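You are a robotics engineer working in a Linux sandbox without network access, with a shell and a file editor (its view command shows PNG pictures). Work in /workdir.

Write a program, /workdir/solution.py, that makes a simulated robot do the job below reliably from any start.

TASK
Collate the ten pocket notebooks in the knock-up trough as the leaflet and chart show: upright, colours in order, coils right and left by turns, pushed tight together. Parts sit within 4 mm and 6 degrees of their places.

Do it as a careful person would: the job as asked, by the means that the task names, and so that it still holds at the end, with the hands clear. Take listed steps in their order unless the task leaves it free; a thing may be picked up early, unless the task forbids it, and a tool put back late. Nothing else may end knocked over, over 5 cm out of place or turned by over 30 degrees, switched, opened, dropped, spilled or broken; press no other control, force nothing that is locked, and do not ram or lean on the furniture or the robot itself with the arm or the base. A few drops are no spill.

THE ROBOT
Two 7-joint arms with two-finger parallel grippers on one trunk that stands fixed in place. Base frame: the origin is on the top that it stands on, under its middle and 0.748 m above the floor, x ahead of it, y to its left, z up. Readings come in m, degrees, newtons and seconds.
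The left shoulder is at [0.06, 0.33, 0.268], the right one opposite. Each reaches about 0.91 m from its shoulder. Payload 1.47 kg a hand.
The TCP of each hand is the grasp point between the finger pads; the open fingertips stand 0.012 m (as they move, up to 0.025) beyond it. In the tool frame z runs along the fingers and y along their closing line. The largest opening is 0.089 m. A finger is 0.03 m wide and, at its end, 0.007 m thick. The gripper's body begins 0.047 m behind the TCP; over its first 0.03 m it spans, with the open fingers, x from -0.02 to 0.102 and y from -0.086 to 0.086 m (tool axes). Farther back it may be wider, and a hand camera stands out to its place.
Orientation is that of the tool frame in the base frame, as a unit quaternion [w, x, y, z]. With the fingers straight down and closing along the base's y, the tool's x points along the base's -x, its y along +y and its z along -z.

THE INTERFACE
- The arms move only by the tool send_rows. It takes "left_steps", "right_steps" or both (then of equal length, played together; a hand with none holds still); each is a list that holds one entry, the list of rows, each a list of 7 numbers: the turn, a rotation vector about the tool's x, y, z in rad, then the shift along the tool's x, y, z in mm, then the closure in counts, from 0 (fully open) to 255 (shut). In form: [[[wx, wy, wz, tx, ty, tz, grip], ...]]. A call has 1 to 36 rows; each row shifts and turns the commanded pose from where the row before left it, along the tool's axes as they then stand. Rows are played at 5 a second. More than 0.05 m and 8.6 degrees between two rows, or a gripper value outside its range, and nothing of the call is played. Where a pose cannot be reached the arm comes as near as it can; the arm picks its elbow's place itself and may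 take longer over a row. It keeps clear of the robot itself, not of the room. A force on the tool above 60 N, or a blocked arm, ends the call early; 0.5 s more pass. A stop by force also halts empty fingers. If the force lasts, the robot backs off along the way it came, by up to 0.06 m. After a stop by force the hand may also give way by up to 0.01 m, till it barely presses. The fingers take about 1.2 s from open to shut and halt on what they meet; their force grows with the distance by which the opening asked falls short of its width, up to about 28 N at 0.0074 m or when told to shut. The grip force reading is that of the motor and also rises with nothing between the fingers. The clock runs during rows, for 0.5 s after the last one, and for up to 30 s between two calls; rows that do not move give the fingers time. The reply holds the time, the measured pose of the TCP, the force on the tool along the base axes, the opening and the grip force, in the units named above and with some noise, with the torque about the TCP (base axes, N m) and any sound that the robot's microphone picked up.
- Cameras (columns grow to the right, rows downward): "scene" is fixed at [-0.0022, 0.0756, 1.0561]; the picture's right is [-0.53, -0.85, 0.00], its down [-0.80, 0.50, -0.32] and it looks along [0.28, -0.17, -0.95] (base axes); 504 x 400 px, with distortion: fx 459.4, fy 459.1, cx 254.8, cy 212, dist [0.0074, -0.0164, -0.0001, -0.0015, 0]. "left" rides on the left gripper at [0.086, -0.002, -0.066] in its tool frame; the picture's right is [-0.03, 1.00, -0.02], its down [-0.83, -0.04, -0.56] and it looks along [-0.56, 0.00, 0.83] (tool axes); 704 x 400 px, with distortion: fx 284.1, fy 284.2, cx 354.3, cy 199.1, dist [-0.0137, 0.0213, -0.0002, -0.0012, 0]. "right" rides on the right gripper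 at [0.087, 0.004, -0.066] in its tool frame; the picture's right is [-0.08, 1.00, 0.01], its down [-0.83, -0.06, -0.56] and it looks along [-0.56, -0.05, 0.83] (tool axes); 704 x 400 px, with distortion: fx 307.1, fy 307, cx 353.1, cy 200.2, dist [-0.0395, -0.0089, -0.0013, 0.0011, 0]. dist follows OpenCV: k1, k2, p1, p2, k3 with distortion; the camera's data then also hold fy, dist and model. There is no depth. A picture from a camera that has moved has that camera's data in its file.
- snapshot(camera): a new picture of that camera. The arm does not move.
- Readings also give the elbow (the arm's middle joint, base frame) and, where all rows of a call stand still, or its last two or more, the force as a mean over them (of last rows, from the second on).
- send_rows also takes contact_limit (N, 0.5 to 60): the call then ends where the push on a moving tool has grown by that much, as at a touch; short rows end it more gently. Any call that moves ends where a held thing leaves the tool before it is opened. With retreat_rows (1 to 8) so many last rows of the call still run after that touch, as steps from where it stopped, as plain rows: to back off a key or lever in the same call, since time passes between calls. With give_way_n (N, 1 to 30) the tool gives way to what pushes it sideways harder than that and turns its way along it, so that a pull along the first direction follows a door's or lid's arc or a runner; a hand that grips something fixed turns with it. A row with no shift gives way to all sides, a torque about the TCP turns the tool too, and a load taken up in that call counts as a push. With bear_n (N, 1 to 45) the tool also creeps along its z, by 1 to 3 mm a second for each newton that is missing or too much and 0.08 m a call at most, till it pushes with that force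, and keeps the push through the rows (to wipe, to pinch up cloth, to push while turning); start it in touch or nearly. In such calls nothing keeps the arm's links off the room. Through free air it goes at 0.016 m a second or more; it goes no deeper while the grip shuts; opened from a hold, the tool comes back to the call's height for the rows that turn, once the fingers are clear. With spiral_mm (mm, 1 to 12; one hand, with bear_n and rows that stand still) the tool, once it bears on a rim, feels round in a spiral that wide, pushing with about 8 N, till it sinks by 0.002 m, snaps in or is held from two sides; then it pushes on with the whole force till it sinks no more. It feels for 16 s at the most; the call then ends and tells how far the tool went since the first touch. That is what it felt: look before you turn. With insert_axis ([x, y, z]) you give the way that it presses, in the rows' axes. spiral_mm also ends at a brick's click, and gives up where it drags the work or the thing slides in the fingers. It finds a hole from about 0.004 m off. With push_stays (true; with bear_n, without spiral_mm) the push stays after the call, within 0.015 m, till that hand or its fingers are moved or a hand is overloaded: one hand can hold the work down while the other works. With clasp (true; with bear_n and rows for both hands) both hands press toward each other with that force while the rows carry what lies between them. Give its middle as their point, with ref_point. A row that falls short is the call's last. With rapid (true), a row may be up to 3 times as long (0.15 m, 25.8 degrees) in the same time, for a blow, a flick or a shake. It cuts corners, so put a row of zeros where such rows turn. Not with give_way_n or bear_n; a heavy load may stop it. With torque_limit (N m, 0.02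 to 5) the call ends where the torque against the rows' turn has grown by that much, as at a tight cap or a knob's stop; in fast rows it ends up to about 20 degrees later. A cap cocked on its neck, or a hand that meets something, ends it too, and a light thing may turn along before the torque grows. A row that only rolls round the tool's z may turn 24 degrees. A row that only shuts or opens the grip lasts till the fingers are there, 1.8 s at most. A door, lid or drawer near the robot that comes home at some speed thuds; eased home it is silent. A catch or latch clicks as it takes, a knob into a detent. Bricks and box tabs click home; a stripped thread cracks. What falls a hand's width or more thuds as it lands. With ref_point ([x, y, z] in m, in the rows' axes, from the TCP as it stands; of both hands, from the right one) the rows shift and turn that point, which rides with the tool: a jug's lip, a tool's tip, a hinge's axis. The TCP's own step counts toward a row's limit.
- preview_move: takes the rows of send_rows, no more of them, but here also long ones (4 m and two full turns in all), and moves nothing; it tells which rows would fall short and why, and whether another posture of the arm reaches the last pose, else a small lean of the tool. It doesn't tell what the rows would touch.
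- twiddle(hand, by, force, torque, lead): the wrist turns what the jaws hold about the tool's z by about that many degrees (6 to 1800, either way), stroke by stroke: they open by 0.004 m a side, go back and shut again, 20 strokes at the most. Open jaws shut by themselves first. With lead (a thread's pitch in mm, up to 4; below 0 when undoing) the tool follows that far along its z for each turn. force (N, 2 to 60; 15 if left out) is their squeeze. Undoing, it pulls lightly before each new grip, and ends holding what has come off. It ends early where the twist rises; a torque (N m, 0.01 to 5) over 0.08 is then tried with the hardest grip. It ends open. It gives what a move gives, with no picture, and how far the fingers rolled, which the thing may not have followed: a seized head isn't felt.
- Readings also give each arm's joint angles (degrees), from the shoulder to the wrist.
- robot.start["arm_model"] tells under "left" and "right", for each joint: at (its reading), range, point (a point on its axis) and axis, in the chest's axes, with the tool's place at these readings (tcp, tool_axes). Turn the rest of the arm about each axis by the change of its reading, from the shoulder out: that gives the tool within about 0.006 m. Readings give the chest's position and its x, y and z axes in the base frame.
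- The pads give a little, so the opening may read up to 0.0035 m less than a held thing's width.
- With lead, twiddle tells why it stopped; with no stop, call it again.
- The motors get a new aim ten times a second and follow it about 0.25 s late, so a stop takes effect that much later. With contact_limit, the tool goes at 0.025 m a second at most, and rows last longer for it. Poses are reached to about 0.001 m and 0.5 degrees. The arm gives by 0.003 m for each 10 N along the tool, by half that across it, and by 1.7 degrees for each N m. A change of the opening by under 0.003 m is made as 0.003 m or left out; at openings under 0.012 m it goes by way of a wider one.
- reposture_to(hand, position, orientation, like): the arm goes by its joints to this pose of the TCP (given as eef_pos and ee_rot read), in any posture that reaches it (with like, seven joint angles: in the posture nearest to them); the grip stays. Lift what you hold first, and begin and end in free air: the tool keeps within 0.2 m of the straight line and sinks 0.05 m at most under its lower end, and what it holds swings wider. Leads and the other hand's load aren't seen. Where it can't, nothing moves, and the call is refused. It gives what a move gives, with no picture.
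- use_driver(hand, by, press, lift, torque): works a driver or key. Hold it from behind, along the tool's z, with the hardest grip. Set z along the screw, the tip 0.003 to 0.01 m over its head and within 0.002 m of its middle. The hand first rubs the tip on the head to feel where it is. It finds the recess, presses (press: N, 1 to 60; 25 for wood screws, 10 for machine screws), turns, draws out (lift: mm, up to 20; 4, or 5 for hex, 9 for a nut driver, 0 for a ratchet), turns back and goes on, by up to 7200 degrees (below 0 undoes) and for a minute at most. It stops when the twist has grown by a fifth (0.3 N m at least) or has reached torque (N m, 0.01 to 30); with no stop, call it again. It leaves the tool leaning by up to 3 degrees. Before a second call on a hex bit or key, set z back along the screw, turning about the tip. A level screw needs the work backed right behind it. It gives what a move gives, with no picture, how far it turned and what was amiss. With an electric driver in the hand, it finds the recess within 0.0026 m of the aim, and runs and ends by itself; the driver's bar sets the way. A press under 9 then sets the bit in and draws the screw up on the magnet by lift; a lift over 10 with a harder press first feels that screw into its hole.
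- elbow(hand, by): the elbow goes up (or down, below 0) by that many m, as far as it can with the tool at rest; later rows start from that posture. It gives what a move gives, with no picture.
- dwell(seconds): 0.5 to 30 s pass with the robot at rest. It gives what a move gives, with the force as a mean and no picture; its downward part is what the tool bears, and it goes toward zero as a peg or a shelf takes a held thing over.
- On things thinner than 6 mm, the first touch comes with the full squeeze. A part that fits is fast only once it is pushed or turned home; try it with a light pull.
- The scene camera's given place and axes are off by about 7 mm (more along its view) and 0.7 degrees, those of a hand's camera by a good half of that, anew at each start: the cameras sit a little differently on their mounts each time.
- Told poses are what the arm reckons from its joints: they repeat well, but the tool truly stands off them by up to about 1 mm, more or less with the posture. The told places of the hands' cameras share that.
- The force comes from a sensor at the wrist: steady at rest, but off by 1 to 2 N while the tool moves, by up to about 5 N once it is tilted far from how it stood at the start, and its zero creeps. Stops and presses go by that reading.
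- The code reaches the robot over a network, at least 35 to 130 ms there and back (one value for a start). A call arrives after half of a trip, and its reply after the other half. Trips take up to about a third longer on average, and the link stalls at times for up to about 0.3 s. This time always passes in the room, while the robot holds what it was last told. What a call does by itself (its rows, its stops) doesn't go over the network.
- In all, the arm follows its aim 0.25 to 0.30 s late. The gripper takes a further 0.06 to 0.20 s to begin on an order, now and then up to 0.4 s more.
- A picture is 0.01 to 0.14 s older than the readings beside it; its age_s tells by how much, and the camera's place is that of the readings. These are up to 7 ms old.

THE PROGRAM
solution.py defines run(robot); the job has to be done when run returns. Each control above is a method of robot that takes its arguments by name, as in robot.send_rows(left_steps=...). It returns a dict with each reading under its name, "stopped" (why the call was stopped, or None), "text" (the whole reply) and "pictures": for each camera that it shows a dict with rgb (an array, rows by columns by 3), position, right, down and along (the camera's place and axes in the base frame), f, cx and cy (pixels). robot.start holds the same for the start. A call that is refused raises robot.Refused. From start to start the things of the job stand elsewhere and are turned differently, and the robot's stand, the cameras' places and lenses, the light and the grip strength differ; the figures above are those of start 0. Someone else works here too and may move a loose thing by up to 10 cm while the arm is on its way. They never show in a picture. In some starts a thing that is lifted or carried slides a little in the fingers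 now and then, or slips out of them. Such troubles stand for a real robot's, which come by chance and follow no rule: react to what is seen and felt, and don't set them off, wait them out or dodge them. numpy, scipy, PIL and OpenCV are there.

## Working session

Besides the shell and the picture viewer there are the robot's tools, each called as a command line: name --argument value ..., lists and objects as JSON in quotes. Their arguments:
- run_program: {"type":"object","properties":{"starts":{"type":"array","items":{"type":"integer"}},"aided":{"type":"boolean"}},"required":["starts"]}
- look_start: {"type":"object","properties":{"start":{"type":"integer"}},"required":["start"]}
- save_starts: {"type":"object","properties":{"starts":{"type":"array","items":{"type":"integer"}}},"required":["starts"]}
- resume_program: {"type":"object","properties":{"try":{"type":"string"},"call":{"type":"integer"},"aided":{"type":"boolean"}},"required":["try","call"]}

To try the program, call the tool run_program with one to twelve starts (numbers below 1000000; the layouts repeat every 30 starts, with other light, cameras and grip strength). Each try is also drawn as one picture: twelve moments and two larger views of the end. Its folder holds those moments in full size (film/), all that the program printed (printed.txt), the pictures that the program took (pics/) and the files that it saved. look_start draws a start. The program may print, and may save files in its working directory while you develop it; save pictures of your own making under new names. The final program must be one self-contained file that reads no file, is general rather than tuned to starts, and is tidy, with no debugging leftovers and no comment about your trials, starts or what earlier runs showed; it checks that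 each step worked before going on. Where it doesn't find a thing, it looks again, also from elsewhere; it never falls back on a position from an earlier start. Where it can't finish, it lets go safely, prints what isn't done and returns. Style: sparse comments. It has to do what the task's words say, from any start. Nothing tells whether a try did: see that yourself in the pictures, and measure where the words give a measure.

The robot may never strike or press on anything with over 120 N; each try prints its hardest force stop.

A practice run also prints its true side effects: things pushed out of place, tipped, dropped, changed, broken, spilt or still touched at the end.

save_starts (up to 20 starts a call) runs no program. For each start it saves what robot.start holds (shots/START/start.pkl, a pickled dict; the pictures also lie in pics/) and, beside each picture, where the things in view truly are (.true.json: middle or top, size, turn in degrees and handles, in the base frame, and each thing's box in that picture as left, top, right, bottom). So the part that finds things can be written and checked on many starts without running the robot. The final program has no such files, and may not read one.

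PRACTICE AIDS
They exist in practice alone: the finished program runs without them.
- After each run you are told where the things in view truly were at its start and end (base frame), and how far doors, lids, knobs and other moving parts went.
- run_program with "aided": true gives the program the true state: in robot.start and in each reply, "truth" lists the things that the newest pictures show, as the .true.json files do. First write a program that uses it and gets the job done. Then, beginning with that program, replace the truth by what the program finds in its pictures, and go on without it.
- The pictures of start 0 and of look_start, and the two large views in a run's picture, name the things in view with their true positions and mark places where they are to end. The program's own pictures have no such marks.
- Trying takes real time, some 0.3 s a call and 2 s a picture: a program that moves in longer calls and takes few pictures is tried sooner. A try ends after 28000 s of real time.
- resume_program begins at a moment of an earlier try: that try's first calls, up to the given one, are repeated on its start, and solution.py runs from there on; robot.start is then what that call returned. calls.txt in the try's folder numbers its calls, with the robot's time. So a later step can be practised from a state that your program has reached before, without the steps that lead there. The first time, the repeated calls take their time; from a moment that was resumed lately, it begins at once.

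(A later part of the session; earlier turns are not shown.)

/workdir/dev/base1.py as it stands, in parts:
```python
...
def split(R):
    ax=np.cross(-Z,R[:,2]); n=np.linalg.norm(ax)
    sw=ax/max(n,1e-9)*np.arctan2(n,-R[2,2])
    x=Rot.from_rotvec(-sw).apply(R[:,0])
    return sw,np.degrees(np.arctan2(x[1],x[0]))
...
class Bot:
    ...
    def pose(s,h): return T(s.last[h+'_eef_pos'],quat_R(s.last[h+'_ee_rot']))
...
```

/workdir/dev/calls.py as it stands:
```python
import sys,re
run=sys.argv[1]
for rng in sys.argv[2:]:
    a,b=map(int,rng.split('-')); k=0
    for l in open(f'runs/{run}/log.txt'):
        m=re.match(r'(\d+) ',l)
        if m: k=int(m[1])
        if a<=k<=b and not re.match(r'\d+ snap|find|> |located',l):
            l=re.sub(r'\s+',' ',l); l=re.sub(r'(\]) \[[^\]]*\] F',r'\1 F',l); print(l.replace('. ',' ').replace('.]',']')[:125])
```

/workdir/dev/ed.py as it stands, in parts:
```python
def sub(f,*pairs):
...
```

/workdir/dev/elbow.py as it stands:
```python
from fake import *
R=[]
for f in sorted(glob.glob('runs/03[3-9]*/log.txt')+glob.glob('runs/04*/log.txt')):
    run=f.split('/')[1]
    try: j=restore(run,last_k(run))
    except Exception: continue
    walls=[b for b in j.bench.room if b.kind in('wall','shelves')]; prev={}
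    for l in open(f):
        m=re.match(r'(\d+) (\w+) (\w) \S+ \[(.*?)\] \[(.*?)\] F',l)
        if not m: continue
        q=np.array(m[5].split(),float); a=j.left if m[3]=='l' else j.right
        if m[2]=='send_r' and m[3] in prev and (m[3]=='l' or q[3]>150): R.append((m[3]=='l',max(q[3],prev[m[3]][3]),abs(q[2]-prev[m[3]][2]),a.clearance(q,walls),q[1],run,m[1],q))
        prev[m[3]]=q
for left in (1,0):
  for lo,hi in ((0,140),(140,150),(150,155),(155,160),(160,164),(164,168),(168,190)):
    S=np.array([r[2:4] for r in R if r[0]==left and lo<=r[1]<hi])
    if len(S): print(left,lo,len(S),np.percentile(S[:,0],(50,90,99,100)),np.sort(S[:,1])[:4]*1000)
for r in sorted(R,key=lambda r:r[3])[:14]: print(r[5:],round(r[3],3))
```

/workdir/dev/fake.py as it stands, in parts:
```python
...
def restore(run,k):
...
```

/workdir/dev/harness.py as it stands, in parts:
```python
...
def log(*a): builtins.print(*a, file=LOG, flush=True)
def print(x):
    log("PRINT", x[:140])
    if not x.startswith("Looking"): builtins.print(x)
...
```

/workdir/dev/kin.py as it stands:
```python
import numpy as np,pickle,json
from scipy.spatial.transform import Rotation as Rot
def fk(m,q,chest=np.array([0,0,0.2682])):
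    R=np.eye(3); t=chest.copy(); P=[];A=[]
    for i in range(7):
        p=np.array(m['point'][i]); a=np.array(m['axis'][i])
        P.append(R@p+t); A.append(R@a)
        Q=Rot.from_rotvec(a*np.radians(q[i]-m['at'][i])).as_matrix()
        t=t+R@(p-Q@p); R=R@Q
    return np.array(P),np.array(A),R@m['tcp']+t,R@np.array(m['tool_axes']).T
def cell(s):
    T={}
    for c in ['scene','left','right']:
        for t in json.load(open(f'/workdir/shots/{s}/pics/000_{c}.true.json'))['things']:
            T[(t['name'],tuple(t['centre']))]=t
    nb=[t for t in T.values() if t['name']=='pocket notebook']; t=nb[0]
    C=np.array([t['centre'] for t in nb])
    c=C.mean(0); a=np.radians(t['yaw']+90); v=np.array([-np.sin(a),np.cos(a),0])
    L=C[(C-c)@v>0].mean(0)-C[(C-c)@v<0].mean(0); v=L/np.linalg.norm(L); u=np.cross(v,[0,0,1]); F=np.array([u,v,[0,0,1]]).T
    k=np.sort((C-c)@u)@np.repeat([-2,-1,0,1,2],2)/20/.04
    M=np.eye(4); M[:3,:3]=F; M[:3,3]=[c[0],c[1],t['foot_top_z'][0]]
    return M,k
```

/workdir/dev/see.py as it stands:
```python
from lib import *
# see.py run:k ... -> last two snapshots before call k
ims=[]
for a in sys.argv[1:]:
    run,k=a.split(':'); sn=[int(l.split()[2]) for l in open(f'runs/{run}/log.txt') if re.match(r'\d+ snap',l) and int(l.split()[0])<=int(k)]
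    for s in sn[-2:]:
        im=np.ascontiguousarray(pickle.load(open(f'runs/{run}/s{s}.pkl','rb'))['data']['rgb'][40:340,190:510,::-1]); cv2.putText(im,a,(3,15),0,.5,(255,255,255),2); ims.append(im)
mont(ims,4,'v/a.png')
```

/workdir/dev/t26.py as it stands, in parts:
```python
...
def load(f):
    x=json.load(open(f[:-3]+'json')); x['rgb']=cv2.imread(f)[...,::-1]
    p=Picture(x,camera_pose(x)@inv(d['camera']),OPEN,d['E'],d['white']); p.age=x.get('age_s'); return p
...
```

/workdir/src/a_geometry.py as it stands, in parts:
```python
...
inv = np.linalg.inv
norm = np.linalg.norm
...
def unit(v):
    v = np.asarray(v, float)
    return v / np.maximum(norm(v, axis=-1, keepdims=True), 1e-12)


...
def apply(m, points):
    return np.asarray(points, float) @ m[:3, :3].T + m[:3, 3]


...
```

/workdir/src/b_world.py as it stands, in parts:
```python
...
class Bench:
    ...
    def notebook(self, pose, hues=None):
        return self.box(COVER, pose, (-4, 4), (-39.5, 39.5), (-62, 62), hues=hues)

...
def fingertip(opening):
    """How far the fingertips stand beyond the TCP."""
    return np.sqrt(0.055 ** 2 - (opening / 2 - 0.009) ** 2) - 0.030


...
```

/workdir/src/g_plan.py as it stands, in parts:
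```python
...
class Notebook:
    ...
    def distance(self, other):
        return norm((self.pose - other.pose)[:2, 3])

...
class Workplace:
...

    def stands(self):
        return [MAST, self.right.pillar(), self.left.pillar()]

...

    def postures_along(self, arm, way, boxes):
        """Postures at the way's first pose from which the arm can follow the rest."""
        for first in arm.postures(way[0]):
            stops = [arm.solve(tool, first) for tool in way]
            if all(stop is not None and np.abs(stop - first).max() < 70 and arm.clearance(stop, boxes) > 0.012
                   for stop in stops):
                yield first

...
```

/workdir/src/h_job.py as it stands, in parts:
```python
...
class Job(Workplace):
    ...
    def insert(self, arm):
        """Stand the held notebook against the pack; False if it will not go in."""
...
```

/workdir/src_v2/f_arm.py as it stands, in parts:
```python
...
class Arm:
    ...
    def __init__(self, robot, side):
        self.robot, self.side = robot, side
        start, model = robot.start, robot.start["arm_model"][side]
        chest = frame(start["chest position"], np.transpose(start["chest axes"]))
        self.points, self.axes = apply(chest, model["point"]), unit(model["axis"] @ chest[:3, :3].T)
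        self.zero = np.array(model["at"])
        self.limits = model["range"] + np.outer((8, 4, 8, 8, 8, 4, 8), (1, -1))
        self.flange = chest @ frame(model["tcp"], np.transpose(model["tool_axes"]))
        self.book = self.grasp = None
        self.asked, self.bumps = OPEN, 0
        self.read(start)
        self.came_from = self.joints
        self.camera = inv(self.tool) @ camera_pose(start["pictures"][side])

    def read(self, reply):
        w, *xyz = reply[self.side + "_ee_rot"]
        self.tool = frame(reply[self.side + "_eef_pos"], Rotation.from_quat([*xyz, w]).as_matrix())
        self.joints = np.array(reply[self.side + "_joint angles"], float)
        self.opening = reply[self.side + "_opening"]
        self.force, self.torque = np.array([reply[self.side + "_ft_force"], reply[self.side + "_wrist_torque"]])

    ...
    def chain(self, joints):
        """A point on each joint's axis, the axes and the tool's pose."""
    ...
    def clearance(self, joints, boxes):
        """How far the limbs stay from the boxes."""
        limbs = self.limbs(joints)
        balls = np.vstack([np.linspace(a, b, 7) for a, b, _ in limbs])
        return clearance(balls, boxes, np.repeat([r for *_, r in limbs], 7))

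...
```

```bash
cd /workdir && for r in 040_start10 040_start26; do echo $r; grep -E '^(< LOC|drag|> lay|PRINT|DROP|placed)' runs/$r/log.txt | sed -E 's/err.*//; s/PRINT Looking again: a notebook could not be taken up/miss/; s/placed ([0-9]).*/[\1]/; s/ +/ /g' | tr '\n' ' ' | sed -E 's/.*\[5\]//; s/< LOC//g; s/ 0\. / 0 /g' | cut -c1-5200; echo; done
```

```text
040_start10
 DROP 0.44 7 PRINT Looking again: a notebook slipped out of the fingers  [100. -81. 2.] n [ 0 -0.2 1. ] head [ 1. 0.2 -0. ]  > lay_down 166 right   [ -1. 333. -6.] n [ 0 -0. -1.] head [ 0 -1. 0.]  drag True 2 [ 11.2 -19.4 0 ] 0.07  [104. -85. 0.] n [ 0 -0.2 1. ] head [1. 0.2 0 ]  drag True 1 [ -6.6 -24.8 0 ] 0.15  [104. -86. 0.] n [ 0.1 -0.2 1. ] head [ 1. 0.3 -0. ]  > lay_down 227 right   [ -2. 350. 3.] n [ 0 -0. -1.] head [ 0 -1. 0.]  drag False 1 [57.2 33. 0 ] 0.0  [159. -75. -6.] n [-0. -0. 1.] head [1. 0.1 0 ]  drag True 1 [-53. 0 0.] 0.01  [143. -98. -6.] n [-0. 0 1.] head [ 0.9 -0.4 0 ]  drag True 1 [-36. 0 0.] 0.01  [ 140. -101. -6.] n [ 0 -0. 1.] head [ 0.9 -0.5 -0. ]  drag False 1 [ 18. -31.2 0 ] 0.0  [ 154. -107. -6.] n [-0. 0 1.] head [ 0.9 -0.4 0 ]  drag False 1 [-18. 31.2 0 ] 0.01  [151. -95. -6.] n [0. 0 1.] head [ 0.9 -0.5 -0. ]  drag True 1 [-24.8 -24.8 0 ] 0.01  [ 136. -112. -6.] n [ 0 -0. 1.] head [ 0.9 -0.5 -0. ]  drag False 1 [-14.5 54.1 0 ] 0.0  [142. -98. -6.] n [-0. -0. 1.] head [ 0.8 -0.6 0 ]  drag False 1 [ 9.3 34.8 0 ] 0.0  [148. -86. -6.] n [-0. -0. 1.] head [ 0.9 -0.5 0 ]  drag True 1 [-56. 0 0.] 0.01  [147. -88. -6.] n [ 0 -0. 1.] head [ 0.9 -0.5 -0. ]  drag False 2 [ 22.5 -13. 0 ] 0.01  [160. -90. -6.] n [-0. -0. 1.] head [ 0.9 -0.4 0 ]  drag False 2 [ 6.7 25.1 0 ] 0.01  [164. -76. -6.] n [-0. -0. 1.] head [ 0.9 -0.4 -0. ]  drag True 1 [-31.9 -31.9 0 ] 0.01  [ 141. -100.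 -6.] n [-0. -0. 1.] head [ 0.9 -0.3 0 ]  drag False 1 [13. 22.5 0 ] 0.01  [146. -91. -6.] n [ 0 -0. 1.] head [ 0.9 -0.3 -0. ]  drag True 1 [-13. -22.5 0 ] 0.01  [ 138. -108. -6.] n [ 0 -0. 1.] head [ 0.9 -0.3 -0. ]  PRINT Not done: the next notebook cannot be grasped; 6 of 10 notebooks are in the pack. 

040_start26
 DROP 0.67 7 PRINT Looking again: a notebook slipped out of the fingers  [ 33. -114. 21.] n [-0. -0.4 -0.9] head [ 1. -0.1 0 ]  drag True 2 [-62.2 0 0. ] 0.17  [ 36. -112. 12.] n [-0. -0.2 -1. ] head [ 1. -0. -0.]  drag False 2 [54.1 14.5 0 ] 0.22  [ 36. -111. 12.] n [-0. -0.2 -1. ] head [ 1. -0. -0.]  > lay_down 393 right  DROP 0.22 8 PRINT Looking again: a notebook slipped out of the fingers  [ 86. -308. -6.] n [-0. 0 -1.] head [ 1. 0 -0.]  > lay_down 419 right   [ 24. -362. -0.] n [-0. 0.2 -1. ] head [ 1. 0 -0.]  drag False 1 [-176. 0 0.] 0.75  [ 36. -111. 12.] n [-0. -0.2 -1. ] head [ 1. 0 -0.]  drag False 1 [ 74.5 -43. 0 ] 0.5  [ 36. -111. 12.] n [-0. -0.2 -1. ] head [ 1. 0 -0.]  drag True 2 [-181.2 0 0. ] 0.34  [ 74. -108. 4.] n [-0. 0 -1.] head [ 1. 0 -0.]   [ 2. -1. 94.] n [-0.9 -0. 0.4] head [0.4 0 0.9]  [6] drag False 2 [-36. 0 0.] 0.39  [ 50. -309. -6.] n [ 0 0. -1.] head [1. 0.1 0 ]  drag False 2 [-156. 0 0.] 0.6  [ -97. -318. -7.] n [ 0 0. -1.] head [1. 0.2 0 ]  miss  [ -97. -319. -6.] n [ 0 -0. -1.] head [1. 0.2 0 ]  miss  [ -97. -318. -7.] n [ 0 0. -1.] head [1. 0.2 0 ]  miss  [ -97. -318. -7.] n [ 0 0. -1.] head [1. 0.2 0 ]  miss  [ -97. -318. -7.] n [ 0 0. -1.] head [1. 0.2 0 ]  drag False 1 [-25.1 -6.7 0 ] 0.75  [-105. -321. -7.] n [-0. 0 -1.] head [1. 0.2 0 ]  drag False 1 [ -0. -16. 0.] 0.75  [-105. -327. -7.] n [-0. 0 -1.] head [1. 0.2 0 ]  drag False 1 [ 4.2 -4.2 0 ] 0.75  [-103. -329. -7.] n [ 0 0. -1.] head [1. 0.2 0 ]  miss  [-105. -353.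 -7.] n [ 0 0. -1.] head [1. 0.1 0 ]  miss  [-105. -353. -7.] n [ 0 0. -1.] head [1. 0.1 0 ]  miss  [-105. -353. -6.] n [ 0 0. -1.] head [1. 0.1 0 ]  miss  [-105. -353. -7.] n [-0. 0 -1.] head [ 1. 0.1 -0. ]  miss  [-106. -353. -7.] n [-0. 0 -1.] head [ 1. 0.1 -0. ]  miss  [-106. -353. -7.] n [ 0 0. -1.] head [1. 0.1 0 ]  miss  [-106. -352. -7.] n [ 0 0. -1.] head [1. 0.1 0 ]  miss  [-106. -352. -6.] n [-0. -0. -1.] head [ 1. 0.1 -0. ]  miss  [-107. -359. -7.] n [-0. 0 -1.] head [ 1. -0.1 -0. ]  drag False 1 [ -6.7 -25.1 0 ] 0.76  [-108. -363. -7.] n [ 0 0. -1.] head [ 1. -0.1 0 ]  miss  [-108. -363. -7.] n [-0. 0 -1.] head [ 1. -0.1 -0. ]  miss  [-108. -363. -7.] n [ 0 0. -1.] head [ 1. -0.1 0 ]  miss  [-108. -363. -7.] n [-0. 0 -1.] head [ 1. -0.1 -0. ]  miss  [-109. -362. -7.] n [ 0 0. -1.] head [ 1. -0.1 0 ]  miss  [-109. -362. -7.] n [ 0 0. -1.] head [ 1. -0.1 0 ]  miss  [-109. -362. -7.] n [ 0 0. -1.] head [ 1. -0.1 0 ]  drag False 1 [ 18.4 -18.4 0 ] 0.76  [-107. -368. -7.] n [ 0 0. -1.] head [ 1. -0.1 0 ]  miss  [-107. -368. -7.] n [ 0 0. -1.] head [ 1. -0.1 0 ]  miss  [-107. -368. -7.] n [ 0 0. -1.] head [ 1. -0.1 0 ]  drag False 1 [-31.2 -18. 0 ] 0.76  [-109. -370. -7.] n [ 0 0. -1.] head [ 1. -0.1 0 ]  drag False 1 [ 9.3 34.8 0 ] 0.75  [-110. -363. -7.] n [ 0 0. -1.] head [ 1. -0.1 0 ]  drag False 1 [36. -0. 0.] 0.75  [-107. -362. -7.] n [ 0 0. -1.] head [ 1. -0.1 -0. ]  drag False 1 [-13. 22.5 0 ] 0.74  [-110. -359. -7.] n [ 0 0. -1.] head [ 1. -0.1 0 ]  drag True 1 [ 6.6 -24.8 0 ] 0.43  [-109. -365. -7.] n [ 0 0. -1.] head [ 1. -0.1 0 ]  drag True 1 [24.4 6.5 0 ] 0.42  [ -95. -361. -7.] n [ 0 0. -1.] head [ 1. -0.1 0 ]  drag False 2 [16. -0. 0.] 0.61  [ -95. -361. -6.] n [ 0 -0. -1.] head [ 1. -0.1 0 ]  drag False 1 [4.2 4.2 0 ] 0.74  [ -94. -361. -7.] n [-0.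 0 -1.] head [ 1. -0.1 -0. ]  drag False 1 [-15.5 4.1 0 ] 0.49  [ -95. -361. -6.] n [ 0 0. -1.] head [ 1. -0.1 0 ]  PRINT Not done: the next notebook cannot be grasped; 7 of 10 notebooks are in the pack. 
```

```bash
cd /workdir && python3 dev/elbow.py; python3 dev/calls.py runs/040_start26 574-580 | cut -c1-170;  python3 dev/calls.py runs/040_start26 697-703 | cut -c1-170; grep -A4 '^drag' runs/040_start26/log.txt | sed -n '13,17p;31,35p;85,89p' | cut -c1-170
```

```text
1 0 1328 [ 0.   2.  15.7 36. ] [18.7 18.7 18.8 18.8]
1 140 168 [ 1.  17.3 23.  26. ] [19.4 24.3 27.1 27.6]
1 150 108 [ 1.   5.  12.7 16. ] [-10.7  -1.9  11.1  11.1]
1 155 68 [ 2.   6.3 10.  14. ] [-17.4   2.1  18.7  24.4]
1 160 59 [ 4.  10.  26.5 30. ] [15.4 20.1 20.3 20.6]
1 164 79 [ 3.   9.  21.2 43. ] [-9.6  4.8  9.9 14.5]
1 168 91 [ 5.  10.  25.3 64. ] [-35.6 -23.  -22.6 -18.4]
0 150 276 [ 0.   1.   7.2 16. ] [50. 50. 50. 50.]
0 155 525 [ 0.  3.  9. 13.] [50. 50. 50. 50.]
0 160 561 [ 0.  3. 10. 14.] [50. 50. 50. 50.]
0 164 472 [ 0.  4. 18. 68.] [50. 50. 50. 50.]
0 168 727 [ 0.  6. 12. 19.] [50. 50. 50. 50.]
('040_start4', '647', array([  88.,  -35.,  -36.,  166.,  125.,   14., -143.])) -0.036
('038_start26', '224', array([ 110.,  -49.,  -16.,  143.,  -12.,   85., -111.])) -0.023
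('034_start8', '269', array([ 44., -30.,  21., 173., -29., -42.,  13.])) -0.023
('040_start4', '629', array([ 30., -46.,  18., 168.,  97.,  43., -95.])) -0.018
('040_start4', '630', array([ 30., -46.,  18., 169.,  97.,  43., -95.])) -0.018
('040_start5', '172', array([ 50., -70.,   4., 149.,   2.,  71., 158.])) -0.017
('040_start11', '527', array([ 26., -57.,  28., 147.,  32.,  62., 125.])) -0.011
('038_start26', '251', array([ 50., -42.,  17., 138.,  26., 106., 170.])) -0.01
('040_start4', '637', array([ 26., -46.,  21., 168.,  97.,  45., -94.])) -0.007
('040_start4', '631', array([ 24., -48.,  23., 169.,  96.,  48., -92.])) -0.005
('040_start4', '635', array([ 25., -46.,  21., 168.,  97.,  44., -95.])) -0.004
('038_start28', '332', array([ 59., -80., -24., 171.,  17.,  37., -65.])) -0.004
('040_start4', '643', array([  26.,  -45.,   22.,  170.,  103.,   45., -100.])) -0.004
('040_start4', '636', array([ 25., -46.,  22., 168.,  98.,  44., -95.])) -0.004
drag False 1 [-176.    0.    0.] 0.75
442 send_r l 1071.8 [ 109. -123.   73.] [ 58.  31.   2. 100. -23.  61. -96.] F [0.2, 0.8, 0.4] o 0.0 
443 send_r l 1074.3 [ 120. -113.   30.] [ 56.  34.   1. 103. -24.  54. -95.] F [0.1, 0.6, 0.8] o 0.0 
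444 send_r l 1076.0 [ 111. -113.   31.] [ 57.  34.   1. 104. -25.  55. -93.] F [0.9, 1.7, 1.2] o 0.0 nd): the force on the tool changed by as much as w
445 send_r l 1079.5 [ 106. -127.   86.] [ 56.  30.   4.  99. -23.  63. -97.] F [0.0, 0.7, 0.6] o 0.0 
drag False 2 [-36.   0.   0.] 0.39
540 send_r l 1389.3 [ 119. -311.   50.] [ 69.  61.  -0.  60. -51.  63. 109.] F [-0.2, 1.3, 0.4] o 0.0 
541 send_r l 1391.7 [ 151. -312.   20.] [ 67.  66.  -1.  57. -52.  60. 108.] F [0.0, 1.1, 0.5] o 0.0 
542 send_r l 1393.7 [ 117. -313.   24.] [ 70.  64.  -1.  60. -51.  61. 111.] F [2.1, 1.9, 4.3] o 0.0 
543 send_r l 1397.0 [  80. -311.   63.] [ 73.  59.  -0.  62. -50.  66. 111.] F [0.1, 1.3, 0.6] o 0.0 
drag False 1 [36. -0.  0.] 0.75
947 send_r r 2679.3 [-233. -427.   55.] [ -88.  -11.   -4.  164.   23.   64. -144.] F [0.0, -0.5, -0.5] o 0.0 
948 send_r r 2681.7 [-210. -408.   21.] [ -84.   -6.   -2.  169.   30.   55. -148.] F [-0.1, -0.6, -0.2] o 0.0 
949 send_r r 2683.8 [-174. -408.   22.] [ -78.   -7.    2.  170.   38.   54. -145.] F [-0.8, -1.9, 1.5] o 0.0 
950 send_r r 2687.0 [-205. -430.   69.] [ -83.  -15.   -3.  165.   27.   66. -141.] F [0.0, -0.5, -0.6] o 0.0 Traceback (most recent call last):
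  File "/workdir/dev/calls.py", line 5, in <module>
    for l in open(f'runs/{run}/log.txt'):
             ~~~~^^^^^^^^^^^^^^^^^^^^^^^
FileNotFoundError: [Errno 2] No such file or directory: 'runs/runs/040_start26/log.txt'
Traceback (most recent call last):
  File "/workdir/dev/calls.py", line 5, in <module>
    for l in open(f'runs/{run}/log.txt'):
             ~~~~^^^^^^^^^^^^^^^^^^^^^^^
FileNotFoundError: [Errno 2] No such file or directory: 'runs/runs/040_start26/log.txt'
```

```bash
cd /workdir && python3 dev/calls.py 040_start26 575-579 | cut -c1-170;  python3 dev/calls.py 040_start26 698-702 | cut -c1-170; python3 dev/calls.py 040_start26 820-824 | cut -c1-170; python3 dev/see.py 040_start26:440 040_start26:572 040_start26:800 040_start10:165
```

```text
575 repost r 1523.3 [ -69 -313 69] F [0.7, 0.9, -0.1] o 0.0888 
577 send_r r 1524.2 [ -71 -314 54] F [0.4, 0.8, 0.0] o 0.0888 
578 send_r r 1526.8 [ -79 -316 18] F [1.3, 0.7, 1.5] o 0.0888 and): the force on the tool changed by as much as 
579 send_r r 1528.2 [ -69 -313 69] F [0.5, 0.7, -0.3] o 0.0888 
PRINT Looking again: a notebook could not be taken up 
698 repost r 1974.8 [ -88 -352 68] F [0.3, 1.0, -0.4] o 0.0888 
700 send_r r 1975.6 [ -90 -353 53] F [-0.2, 0.7, -0.1] o 0.0888 
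701 send_r r 1978.0 [ -98 -353 21] F [-0.8, 0.6, 1.0] o 0.0888 and): the force on the tool changed by as much as 
702 send_r r 1979.5 [ -88 -352 68] F [0.0, 0.7, -0.3] o 0.0888 
PRINT Looking again: a notebook could not be taken up 
820 repost r 2297.9 [ -90 -365 68] F [0.6, 1.3, 0.6] o 0.0888 
822 send_r r 2298.8 [ -93 -364 53] F [0.5, 1.2, 0.2] o 0.0888 
823 send_r r 2301.1 [-101 -363 21] F [-0.1, 0.5, 1.4] o 0.0888 and): the force on the tool changed by as much as 
824 send_r r 2302.5 [ -90 -364 68] F [0.4, 1.0, 0.3] o 0.0888 
PRINT Looking again: a notebook could not be taken up 
```

View /workdir/v/a.png

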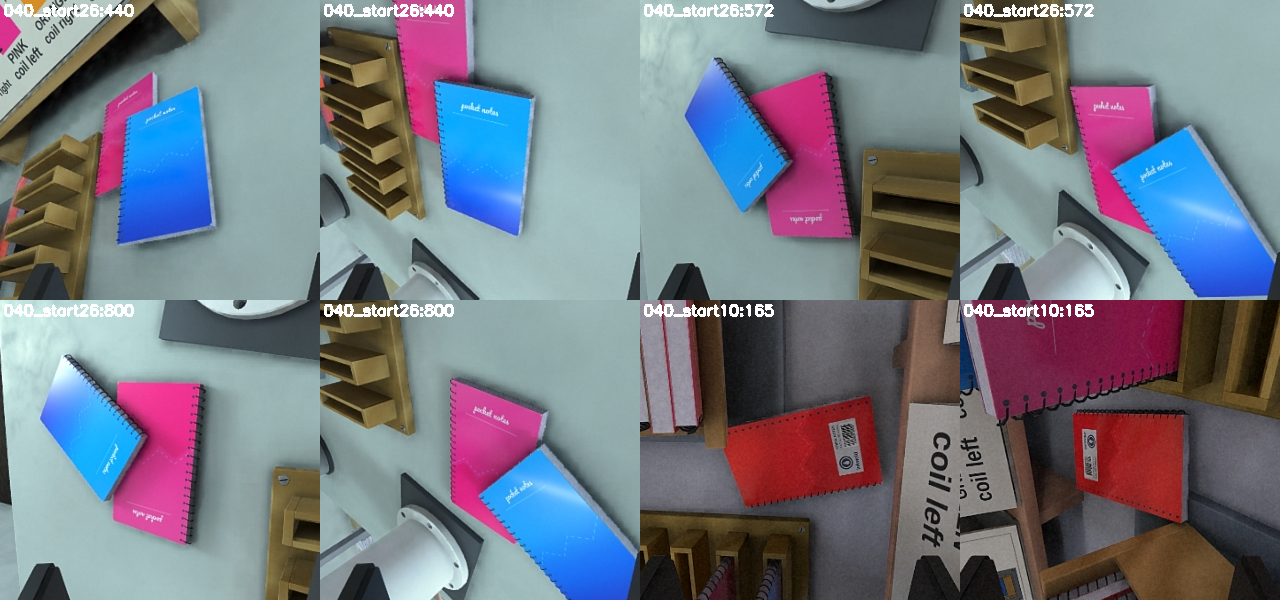

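```bash
cd /workdir && cat > dev/dragstat.py <<'EOF'
from fake import *
R=[]
for f in sorted(glob.glob('runs/03[0-9]*/log.txt')+glob.glob('runs/04*/log.txt')):
    run=f.split('/')[1]; L=open(f).read().split('\n')
    ks=sorted(int(re.search(r'k(\d+)',os.path.basename(x))[1]) for x in glob.glob(f'runs/{run}/k*.pkl'))
    for i,l in enumerate(L):
        if not l.startswith('drag True'): continue
        C=[]
        for x in L[i+1:]:
            m=re.match(r'(\d+) send_r (\w) \S+ \[(.*?)\] \[(.*?)\] F \[(.*?)\] o \S+ (.*)',x)
            if not m: break
            C.append((int(m[1]),m[2],np.array(m[3].split(),float)/1000,np.array(m[4].split(),float),np.array(m[5].split(','),float),m[6]))
        if len(C)<3: continue
        a,b=C[-3],C[-2]
        try:
            j=restore(run,max(k for k in ks if k<a[0])); k2=[k for k in ks if k>C[-1][0]][0]; d=pickle.load(open(f'runs/{run}/k{k2}.pkl','rb'))
        except Exception as e: continue
        arm=j.left if a[1]=='l' else j.right; T=arm.chain(a[3])[2]; T[:3,3]=apply(j.bench.pose,a[2]); tip=apply(T,fingertip(0)*Z)
        n=min(range(10),key=lambda n:j.bench.notebook(j.books[n].pose).distance(tip)); P0,P1=j.books[n].pose,d['books'][n][0]
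        mv=(apply(P1@inv(P0),tip)-tip)@j.bench.pose[:3,:3]; cm=b[2]-a[2]; ah=unit(cm*[1,1,0]); B=j.bench.pose[:3,:3]
        if norm(cm[:2])<.012: continue
        R.append((mv@ah/(cm@ah),f"{run[1:3]}.{run[9:]}:{a[0]} len{norm(cm[:2])*1e3:.0f} xz{abs(T[2,0]):.2f} yz{abs(T[2,1]):.2f} za{T[:3,2]@B@ah:.1f} Fa{b[4]@B@ah:.1f} Fz{b[4][2]:.1f} nz{abs(P0[2,0]):.2f} {'stop' if b[5].strip() else ''}"))
for r in sorted(R): print(f'{r[0]:.2f}',r[1])
EOF
python3 dev/dragstat.py
```

```text
-0.23 40.26:489 len166 xz0.26 yz0.01 za-0.3 Fa-6.7 Fz11.5 nz0.98 
-0.11 37.26:123 len18 xz0.25 yz0.06 za-0.2 Fa0.4 Fz0.1 nz0.87 
-0.08 40.26:336 len52 xz0.50 yz0.02 za-0.5 Fa-0.2 Fz1.9 nz0.92 
-0.06 37.11:66 len16 xz0.09 yz0.47 za-0.5 Fa0.0 Fz0.2 nz0.88 
-0.03 37.11:43 len30 xz0.00 yz0.00 za0.0 Fa0.4 Fz0.5 nz0.89 
-0.01 37.11:85 len20 xz0.00 yz0.00 za0.0 Fa0.3 Fz0.2 nz0.87 
-0.00 37.26:204 len23 xz0.00 yz0.46 za-0.5 Fa-1.7 Fz8.1 nz0.99 
-0.00 37.18:651 len20 xz0.00 yz0.00 za0.0 Fa-0.7 Fz1.6 nz0.93 
-0.00 37.26:321 len18 xz0.07 yz0.02 za-0.0 Fa-2.2 Fz4.5 nz0.99 
0.00 37.3:437 len57 xz0.01 yz0.02 za0.0 Fa-4.3 Fz7.7 nz0.34 
0.00 34.21:111 len20 xz0.00 yz0.00 za-0.0 Fa-1.9 Fz6.9 nz0.01 
0.00 38.26:248 len63 xz0.35 yz0.31 za0.5 Fa-0.1 Fz1.3 nz1.00 
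0.00 38.18:204 len19 xz0.18 yz0.01 za-0.1 Fa-0.4 Fz-0.4 nz0.94 
0.01 37.26:180 len12 xz0.01 yz0.47 za-0.3 Fa-3.9 Fz7.9 nz0.99 
0.01 38.18:184 len18 xz0.18 yz0.01 za-0.2 Fa-0.7 Fz-0.2 nz0.94 
0.01 40.7:228 len63 xz0.25 yz0.23 za0.0 Fa-5.0 Fz8.2 nz0.99 
0.02 37.9:331 len14 xz0.00 yz0.36 za-0.2 Fa-5.5 Fz8.6 nz0.73 
0.02 40.10:208 len25 xz0.25 yz0.07 za-0.1 Fa-0.0 Fz0.0 nz0.98 
0.02 37.26:143 len13 xz0.08 yz0.01 za-0.0 Fa-2.0 Fz5.8 nz0.99 
0.02 37.26:62 len18 xz0.21 yz0.22 za-0.1 Fa-0.6 Fz3.2 nz0.82 
0.03 37.28:518 len18 xz0.46 yz0.15 za-0.2 Fa-1.4 Fz7.8 nz1.00 
0.03 38.18:247 len41 xz0.16 yz0.44 za-0.4 Fa-0.2 Fz-0.8 nz0.91 
0.03 40.10:406 len55 xz0.00 yz0.00 za0.0 Fa-2.4 Fz2.5 nz1.00 
0.03 37.26:272 len19 xz0.04 yz0.05 za-0.0 Fa-3.0 Fz6.1 nz0.99 
0.03 37.11:106 len29 xz0.00 yz0.00 za0.0 Fa-0.9 Fz2.7 nz0.87 
0.04 37.28:541 len21 xz0.45 yz0.15 za0.4 Fa-0.6 Fz4.6 nz1.00 
0.04 37.26:81 len21 xz0.00 yz0.00 za-0.0 Fa0.5 Fz1.3 nz0.82 
0.05 40.7:253 len55 xz0.26 yz0.01 za0.0 Fa0.3 Fz0.7 nz0.99 
0.07 37.11:170 len60 xz0.16 yz0.45 za-0.4 Fa-0.6 Fz2.1 nz0.75 stop
0.08 37.26:226 len19 xz0.00 yz0.47 za0.4 Fa-1.3 Fz2.3 nz0.99 
0.10 40.10:296 len36 xz0.18 yz0.19 za0.0 Fa-0.4 Fz0.1 nz1.00 
0.14 37.18:712 len18 xz0.46 yz0.09 za0.4 Fa0.9 Fz-0.7 nz0.99 
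0.16 37.18:54 len55 xz0.33 yz0.19 za-0.1 Fa0.3 Fz-0.1 nz0.70 
0.20 37.11:148 len179 xz0.00 yz0.00 za0.0 Fa-3.9 Fz6.2 nz0.87 
0.24 40.26:975 len26 xz0.01 yz0.27 za-0.0 Fa-5.9 Fz8.5 nz1.00 
0.30 37.18:686 len44 xz0.02 yz0.01 za0.0 Fa-5.3 Fz8.0 nz0.99 
0.34 40.10:191 len19 xz0.34 yz0.10 za-0.4 Fa-4.0 Fz9.8 nz0.98 
0.53 37.22:365 len159 xz0.07 yz0.01 za-0.0 Fa-2.8 Fz7.2 nz0.99 
0.56 40.5:306 len81 xz0.18 yz0.18 za-0.3 Fa-2.5 Fz10.8 nz0.99 
0.59 40.11:73 len81 xz0.00 yz0.00 za-0.0 Fa-4.4 Fz8.4 nz0.99 
0.67 38.11:321 len16 xz0.00 yz0.47 za-0.4 Fa-0.2 Fz0.0 nz0.99 stop
0.69 40.26:991 len22 xz0.49 yz0.23 za-0.1 Fa-6.0 Fz10.5 nz1.00 
0.77 38.5:334 len70 xz0.14 yz0.45 za-0.4 Fa-3.8 Fz13.4 nz0.83 
0.79 37.22:530 len17 xz0.00 yz0.00 za-0.0 Fa-2.1 Fz6.9 nz1.00 
0.85 37.0:399 len79 xz0.01 yz0.01 za-0.0 Fa-0.7 Fz7.7 nz0.98 
0.85 40.10:350 len27 xz0.26 yz0.00 za-0.2 Fa-9.2 Fz9.3 nz1.00 
0.85 40.12:254 len83 xz0.25 yz0.00 za-0.0 Fa-2.6 Fz7.7 nz0.99 
0.86 40.10:490 len21 xz0.00 yz0.00 za-0.0 Fa-4.3 Fz7.8 nz1.00 
0.88 40.10:272 len29 xz0.54 yz0.00 za-0.5 Fa0.7 Fz0.5 nz1.00 stop
0.89 37.11:461 len17 xz0.00 yz0.00 za-0.0 Fa-1.2 Fz8.1 nz1.00 
0.90 38.5:47 len129 xz0.00 yz0.01 za0.0 Fa-1.1 Fz7.5 nz1.00 
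0.90 40.10:460 len40 xz0.01 yz0.27 za-0.2 Fa-5.1 Fz10.4 nz1.00 
0.91 37.22:385 len90 xz0.07 yz0.01 za0.0 Fa-0.8 Fz7.1 nz0.99 
0.93 38.0:92 len90 xz0.01 yz0.02 za0.0 Fa-1.9 Fz7.6 nz0.99 
0.94 37.11:427 len26 xz0.03 yz0.07 za-0.1 Fa-1.8 Fz6.1 nz0.99 
0.95 38.0:386 len59 xz0.00 yz0.06 za-0.1 Fa-1.9 Fz8.7 nz0.99 
0.95 37.22:546 len19 xz0.03 yz0.05 za0.0 Fa-4.6 Fz8.9 nz1.00 
0.95 37.16:84 len120 xz0.09 yz0.00 za-0.0 Fa-0.0 Fz3.5 nz0.98 
0.97 37.22:513 len19 xz0.04 yz0.03 za-0.0 Fa-0.3 Fz7.2 nz1.00 
0.98 34.21:208 len67 xz0.09 yz0.47 za-0.1 Fa-2.0 Fz10.4 nz1.00 
0.98 37.22:342 len51 xz0.00 yz0.46 za-0.5 Fa-6.6 Fz19.6 nz0.99 
0.99 38.5:356 len141 xz0.07 yz0.00 za0.0 Fa-2.3 Fz7.0 nz0.99 
1.04 38.22:162 len19 xz0.15 yz0.00 za0.1 Fa-6.5 Fz10.6 nz0.96 
1.06 38.22:130 len19 xz0.15 yz0.01 za0.1 Fa-3.2 Fz8.0 nz0.96 
1.09 37.11:479 len20 xz0.02 yz0.00 za-0.0 Fa-2.3 Fz7.9 nz1.00 
1.10 40.5:281 len30 xz0.14 yz0.22 za-0.3 Fa-1.5 Fz10.8 nz0.99 
9.58 37.3:107 len20 xz0.01 yz0.00 za0.0 Fa-1.5 Fz7.4 nz0.99 
```

```bash
cd /workdir && cat > /tmp/e.py <<'EOF'
import sys; sys.path.insert(0,'/workdir/dev')
from ed import sub
sub('/workdir/src/f_arm.py','''        self.flange = chest''','''        self.limits[0] = -80, 145  # never round the back of its own stand
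        self.flange = chest''')
sub('/workdir/src/g_plan.py',
'''    def postures_along(self, arm, way, boxes):''','''    def has_elbow_room(self, arm, joints):
        """The more an arm is folded, the further it swings its elbow of its own accord."""
        elbow = arm.chain(joints)[0][3]
        return clearance(elbow[None], self.bench.room, 0.08 + 0.004 * max(joints[3] - 145, 0)) > 0

    def postures_along(self, arm, way, boxes):''',
'''> 0.012
                   for stop in stops):''','''> 0.012
                   and self.has_elbow_room(arm, stop) for stop in stops):''',
'''    def stands(self):''','''    def doubt(self, book):
        """The notebook may have moved, and so may those that lie against it."""
        skin = self.bench.notebook(book.pose).skin(0.009)
        for other in self.books:
            if other is book or other.loose and clearance(skin, [self.bench.notebook(other.pose)]) < 0.01:
                other.sure = False

    def stands(self):''')
EOF
grep -n "astray\|\.fell\|self.pack" src/*.py | cut -c1-170; python3 - <<'EOF'
import glob,re,numpy as np
for h in 'rl':
    Q=[]
    for f in glob.glob('/workdir/runs/03[3-9]*/log.txt')+glob.glob('/workdir/runs/04*/log.txt'):
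        for l in open(f):
            m=re.match(r'(\d+) (\w+) '+h+r' \S+ \[(.*?)\] \[(.*?)\] F',l)
            if m: Q.append(np.array(m[4].split(),float))
    Q=np.array(Q); print(h,len(Q),np.percentile(Q[:,0],(0,.1,.5,1,5,95,99,99.9,100)),np.percentile(Q[:,0]+Q[:,2],(0,.1,.5,1,5,95,99,99.9,100)))
EOF
```

```text
src/e_search.py:1:# ---------------------------------------------------------------- a notebook astray
src/f_arm.py:121:            self.book.sure, self.book.fell, self.book = False, True, None
src/g_plan.py:35:        self.pose, self.hues, self.sure, self.fell = pose, hues, True, False
src/g_plan.py:39:    def astray(self):
src/h_job.py:19:        self.chart, self.pack = None, []
src/h_job.py:64:        return [self.place(len(self.pack), lean=lean, gap=0.003) @ frame(height * Z) @ grasp
src/h_job.py:69:        loose = [self.bench.notebook(other.pose) for other in self.books if other not in self.pack + [book]]
src/h_job.py:192:        neighbours = sorted((other for other in self.books if not other.astray), key=book.distance)
src/h_job.py:202:        floor = apply(self.place(len(self.pack)), -self.bench.high / 2 * Z)
src/h_job.py:225:        arm.book.pose = self.place(len(self.pack))
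src/h_job.py:228:        book.sure = book.fell = False
src/h_job.py:278:                 if book.astray and book not in self.pack + [arm.book]]
src/h_job.py:318:        return book not in self.pack and hue_gap(book.hues, self.chart[len(self.pack)].hues).max() < 8
src/h_job.py:326:        index = len(self.pack)
src/h_job.py:327:        for book in sorted(filter(self.is_due, self.books), key=lambda book: not book.astray):
src/h_job.py:328:            if (book.fell or not self.is_near(book, index, (0.02, 0.005, 0.0045), 20)) and self.pick(book):
src/h_job.py:334:                self.pack.append(book)
src/h_job.py:338:            if book.astray and len(book.slides) < 16 and self.free(book):
src/h_job.py:345:        spot = (-len(self.pack) * self.bench.thick, 0, 0.4 * self.bench.high)
src/h_job.py:351:            room = min(self.hand_room(pose, SHUT, self.things(self.pack[-1]) + self.stands()) for pose in way[:2])
src/h_job.py:363:        front = self.pack[-1]
src/h_job.py:367:            if tight and self.is_near(front, len(self.pack) - 1, 0.004, 6):
src/h_job.py:382:        elif len(self.pack) < len(self.chart):
r 14410 [-164.    -150.     -73.     -44.       0.      76.     101.     138.591
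  162.   ] [-202.    -189.591  -80.     -53.       0.      77.      87.     114.
  177.   ]
l 2644 [-44.   -34.   -26.   -23.     0.    84.   123.57 149.   152.  ] [-30.    -24.071 -15.    -10.      8.     82.     90.    110.    118.   ]
```

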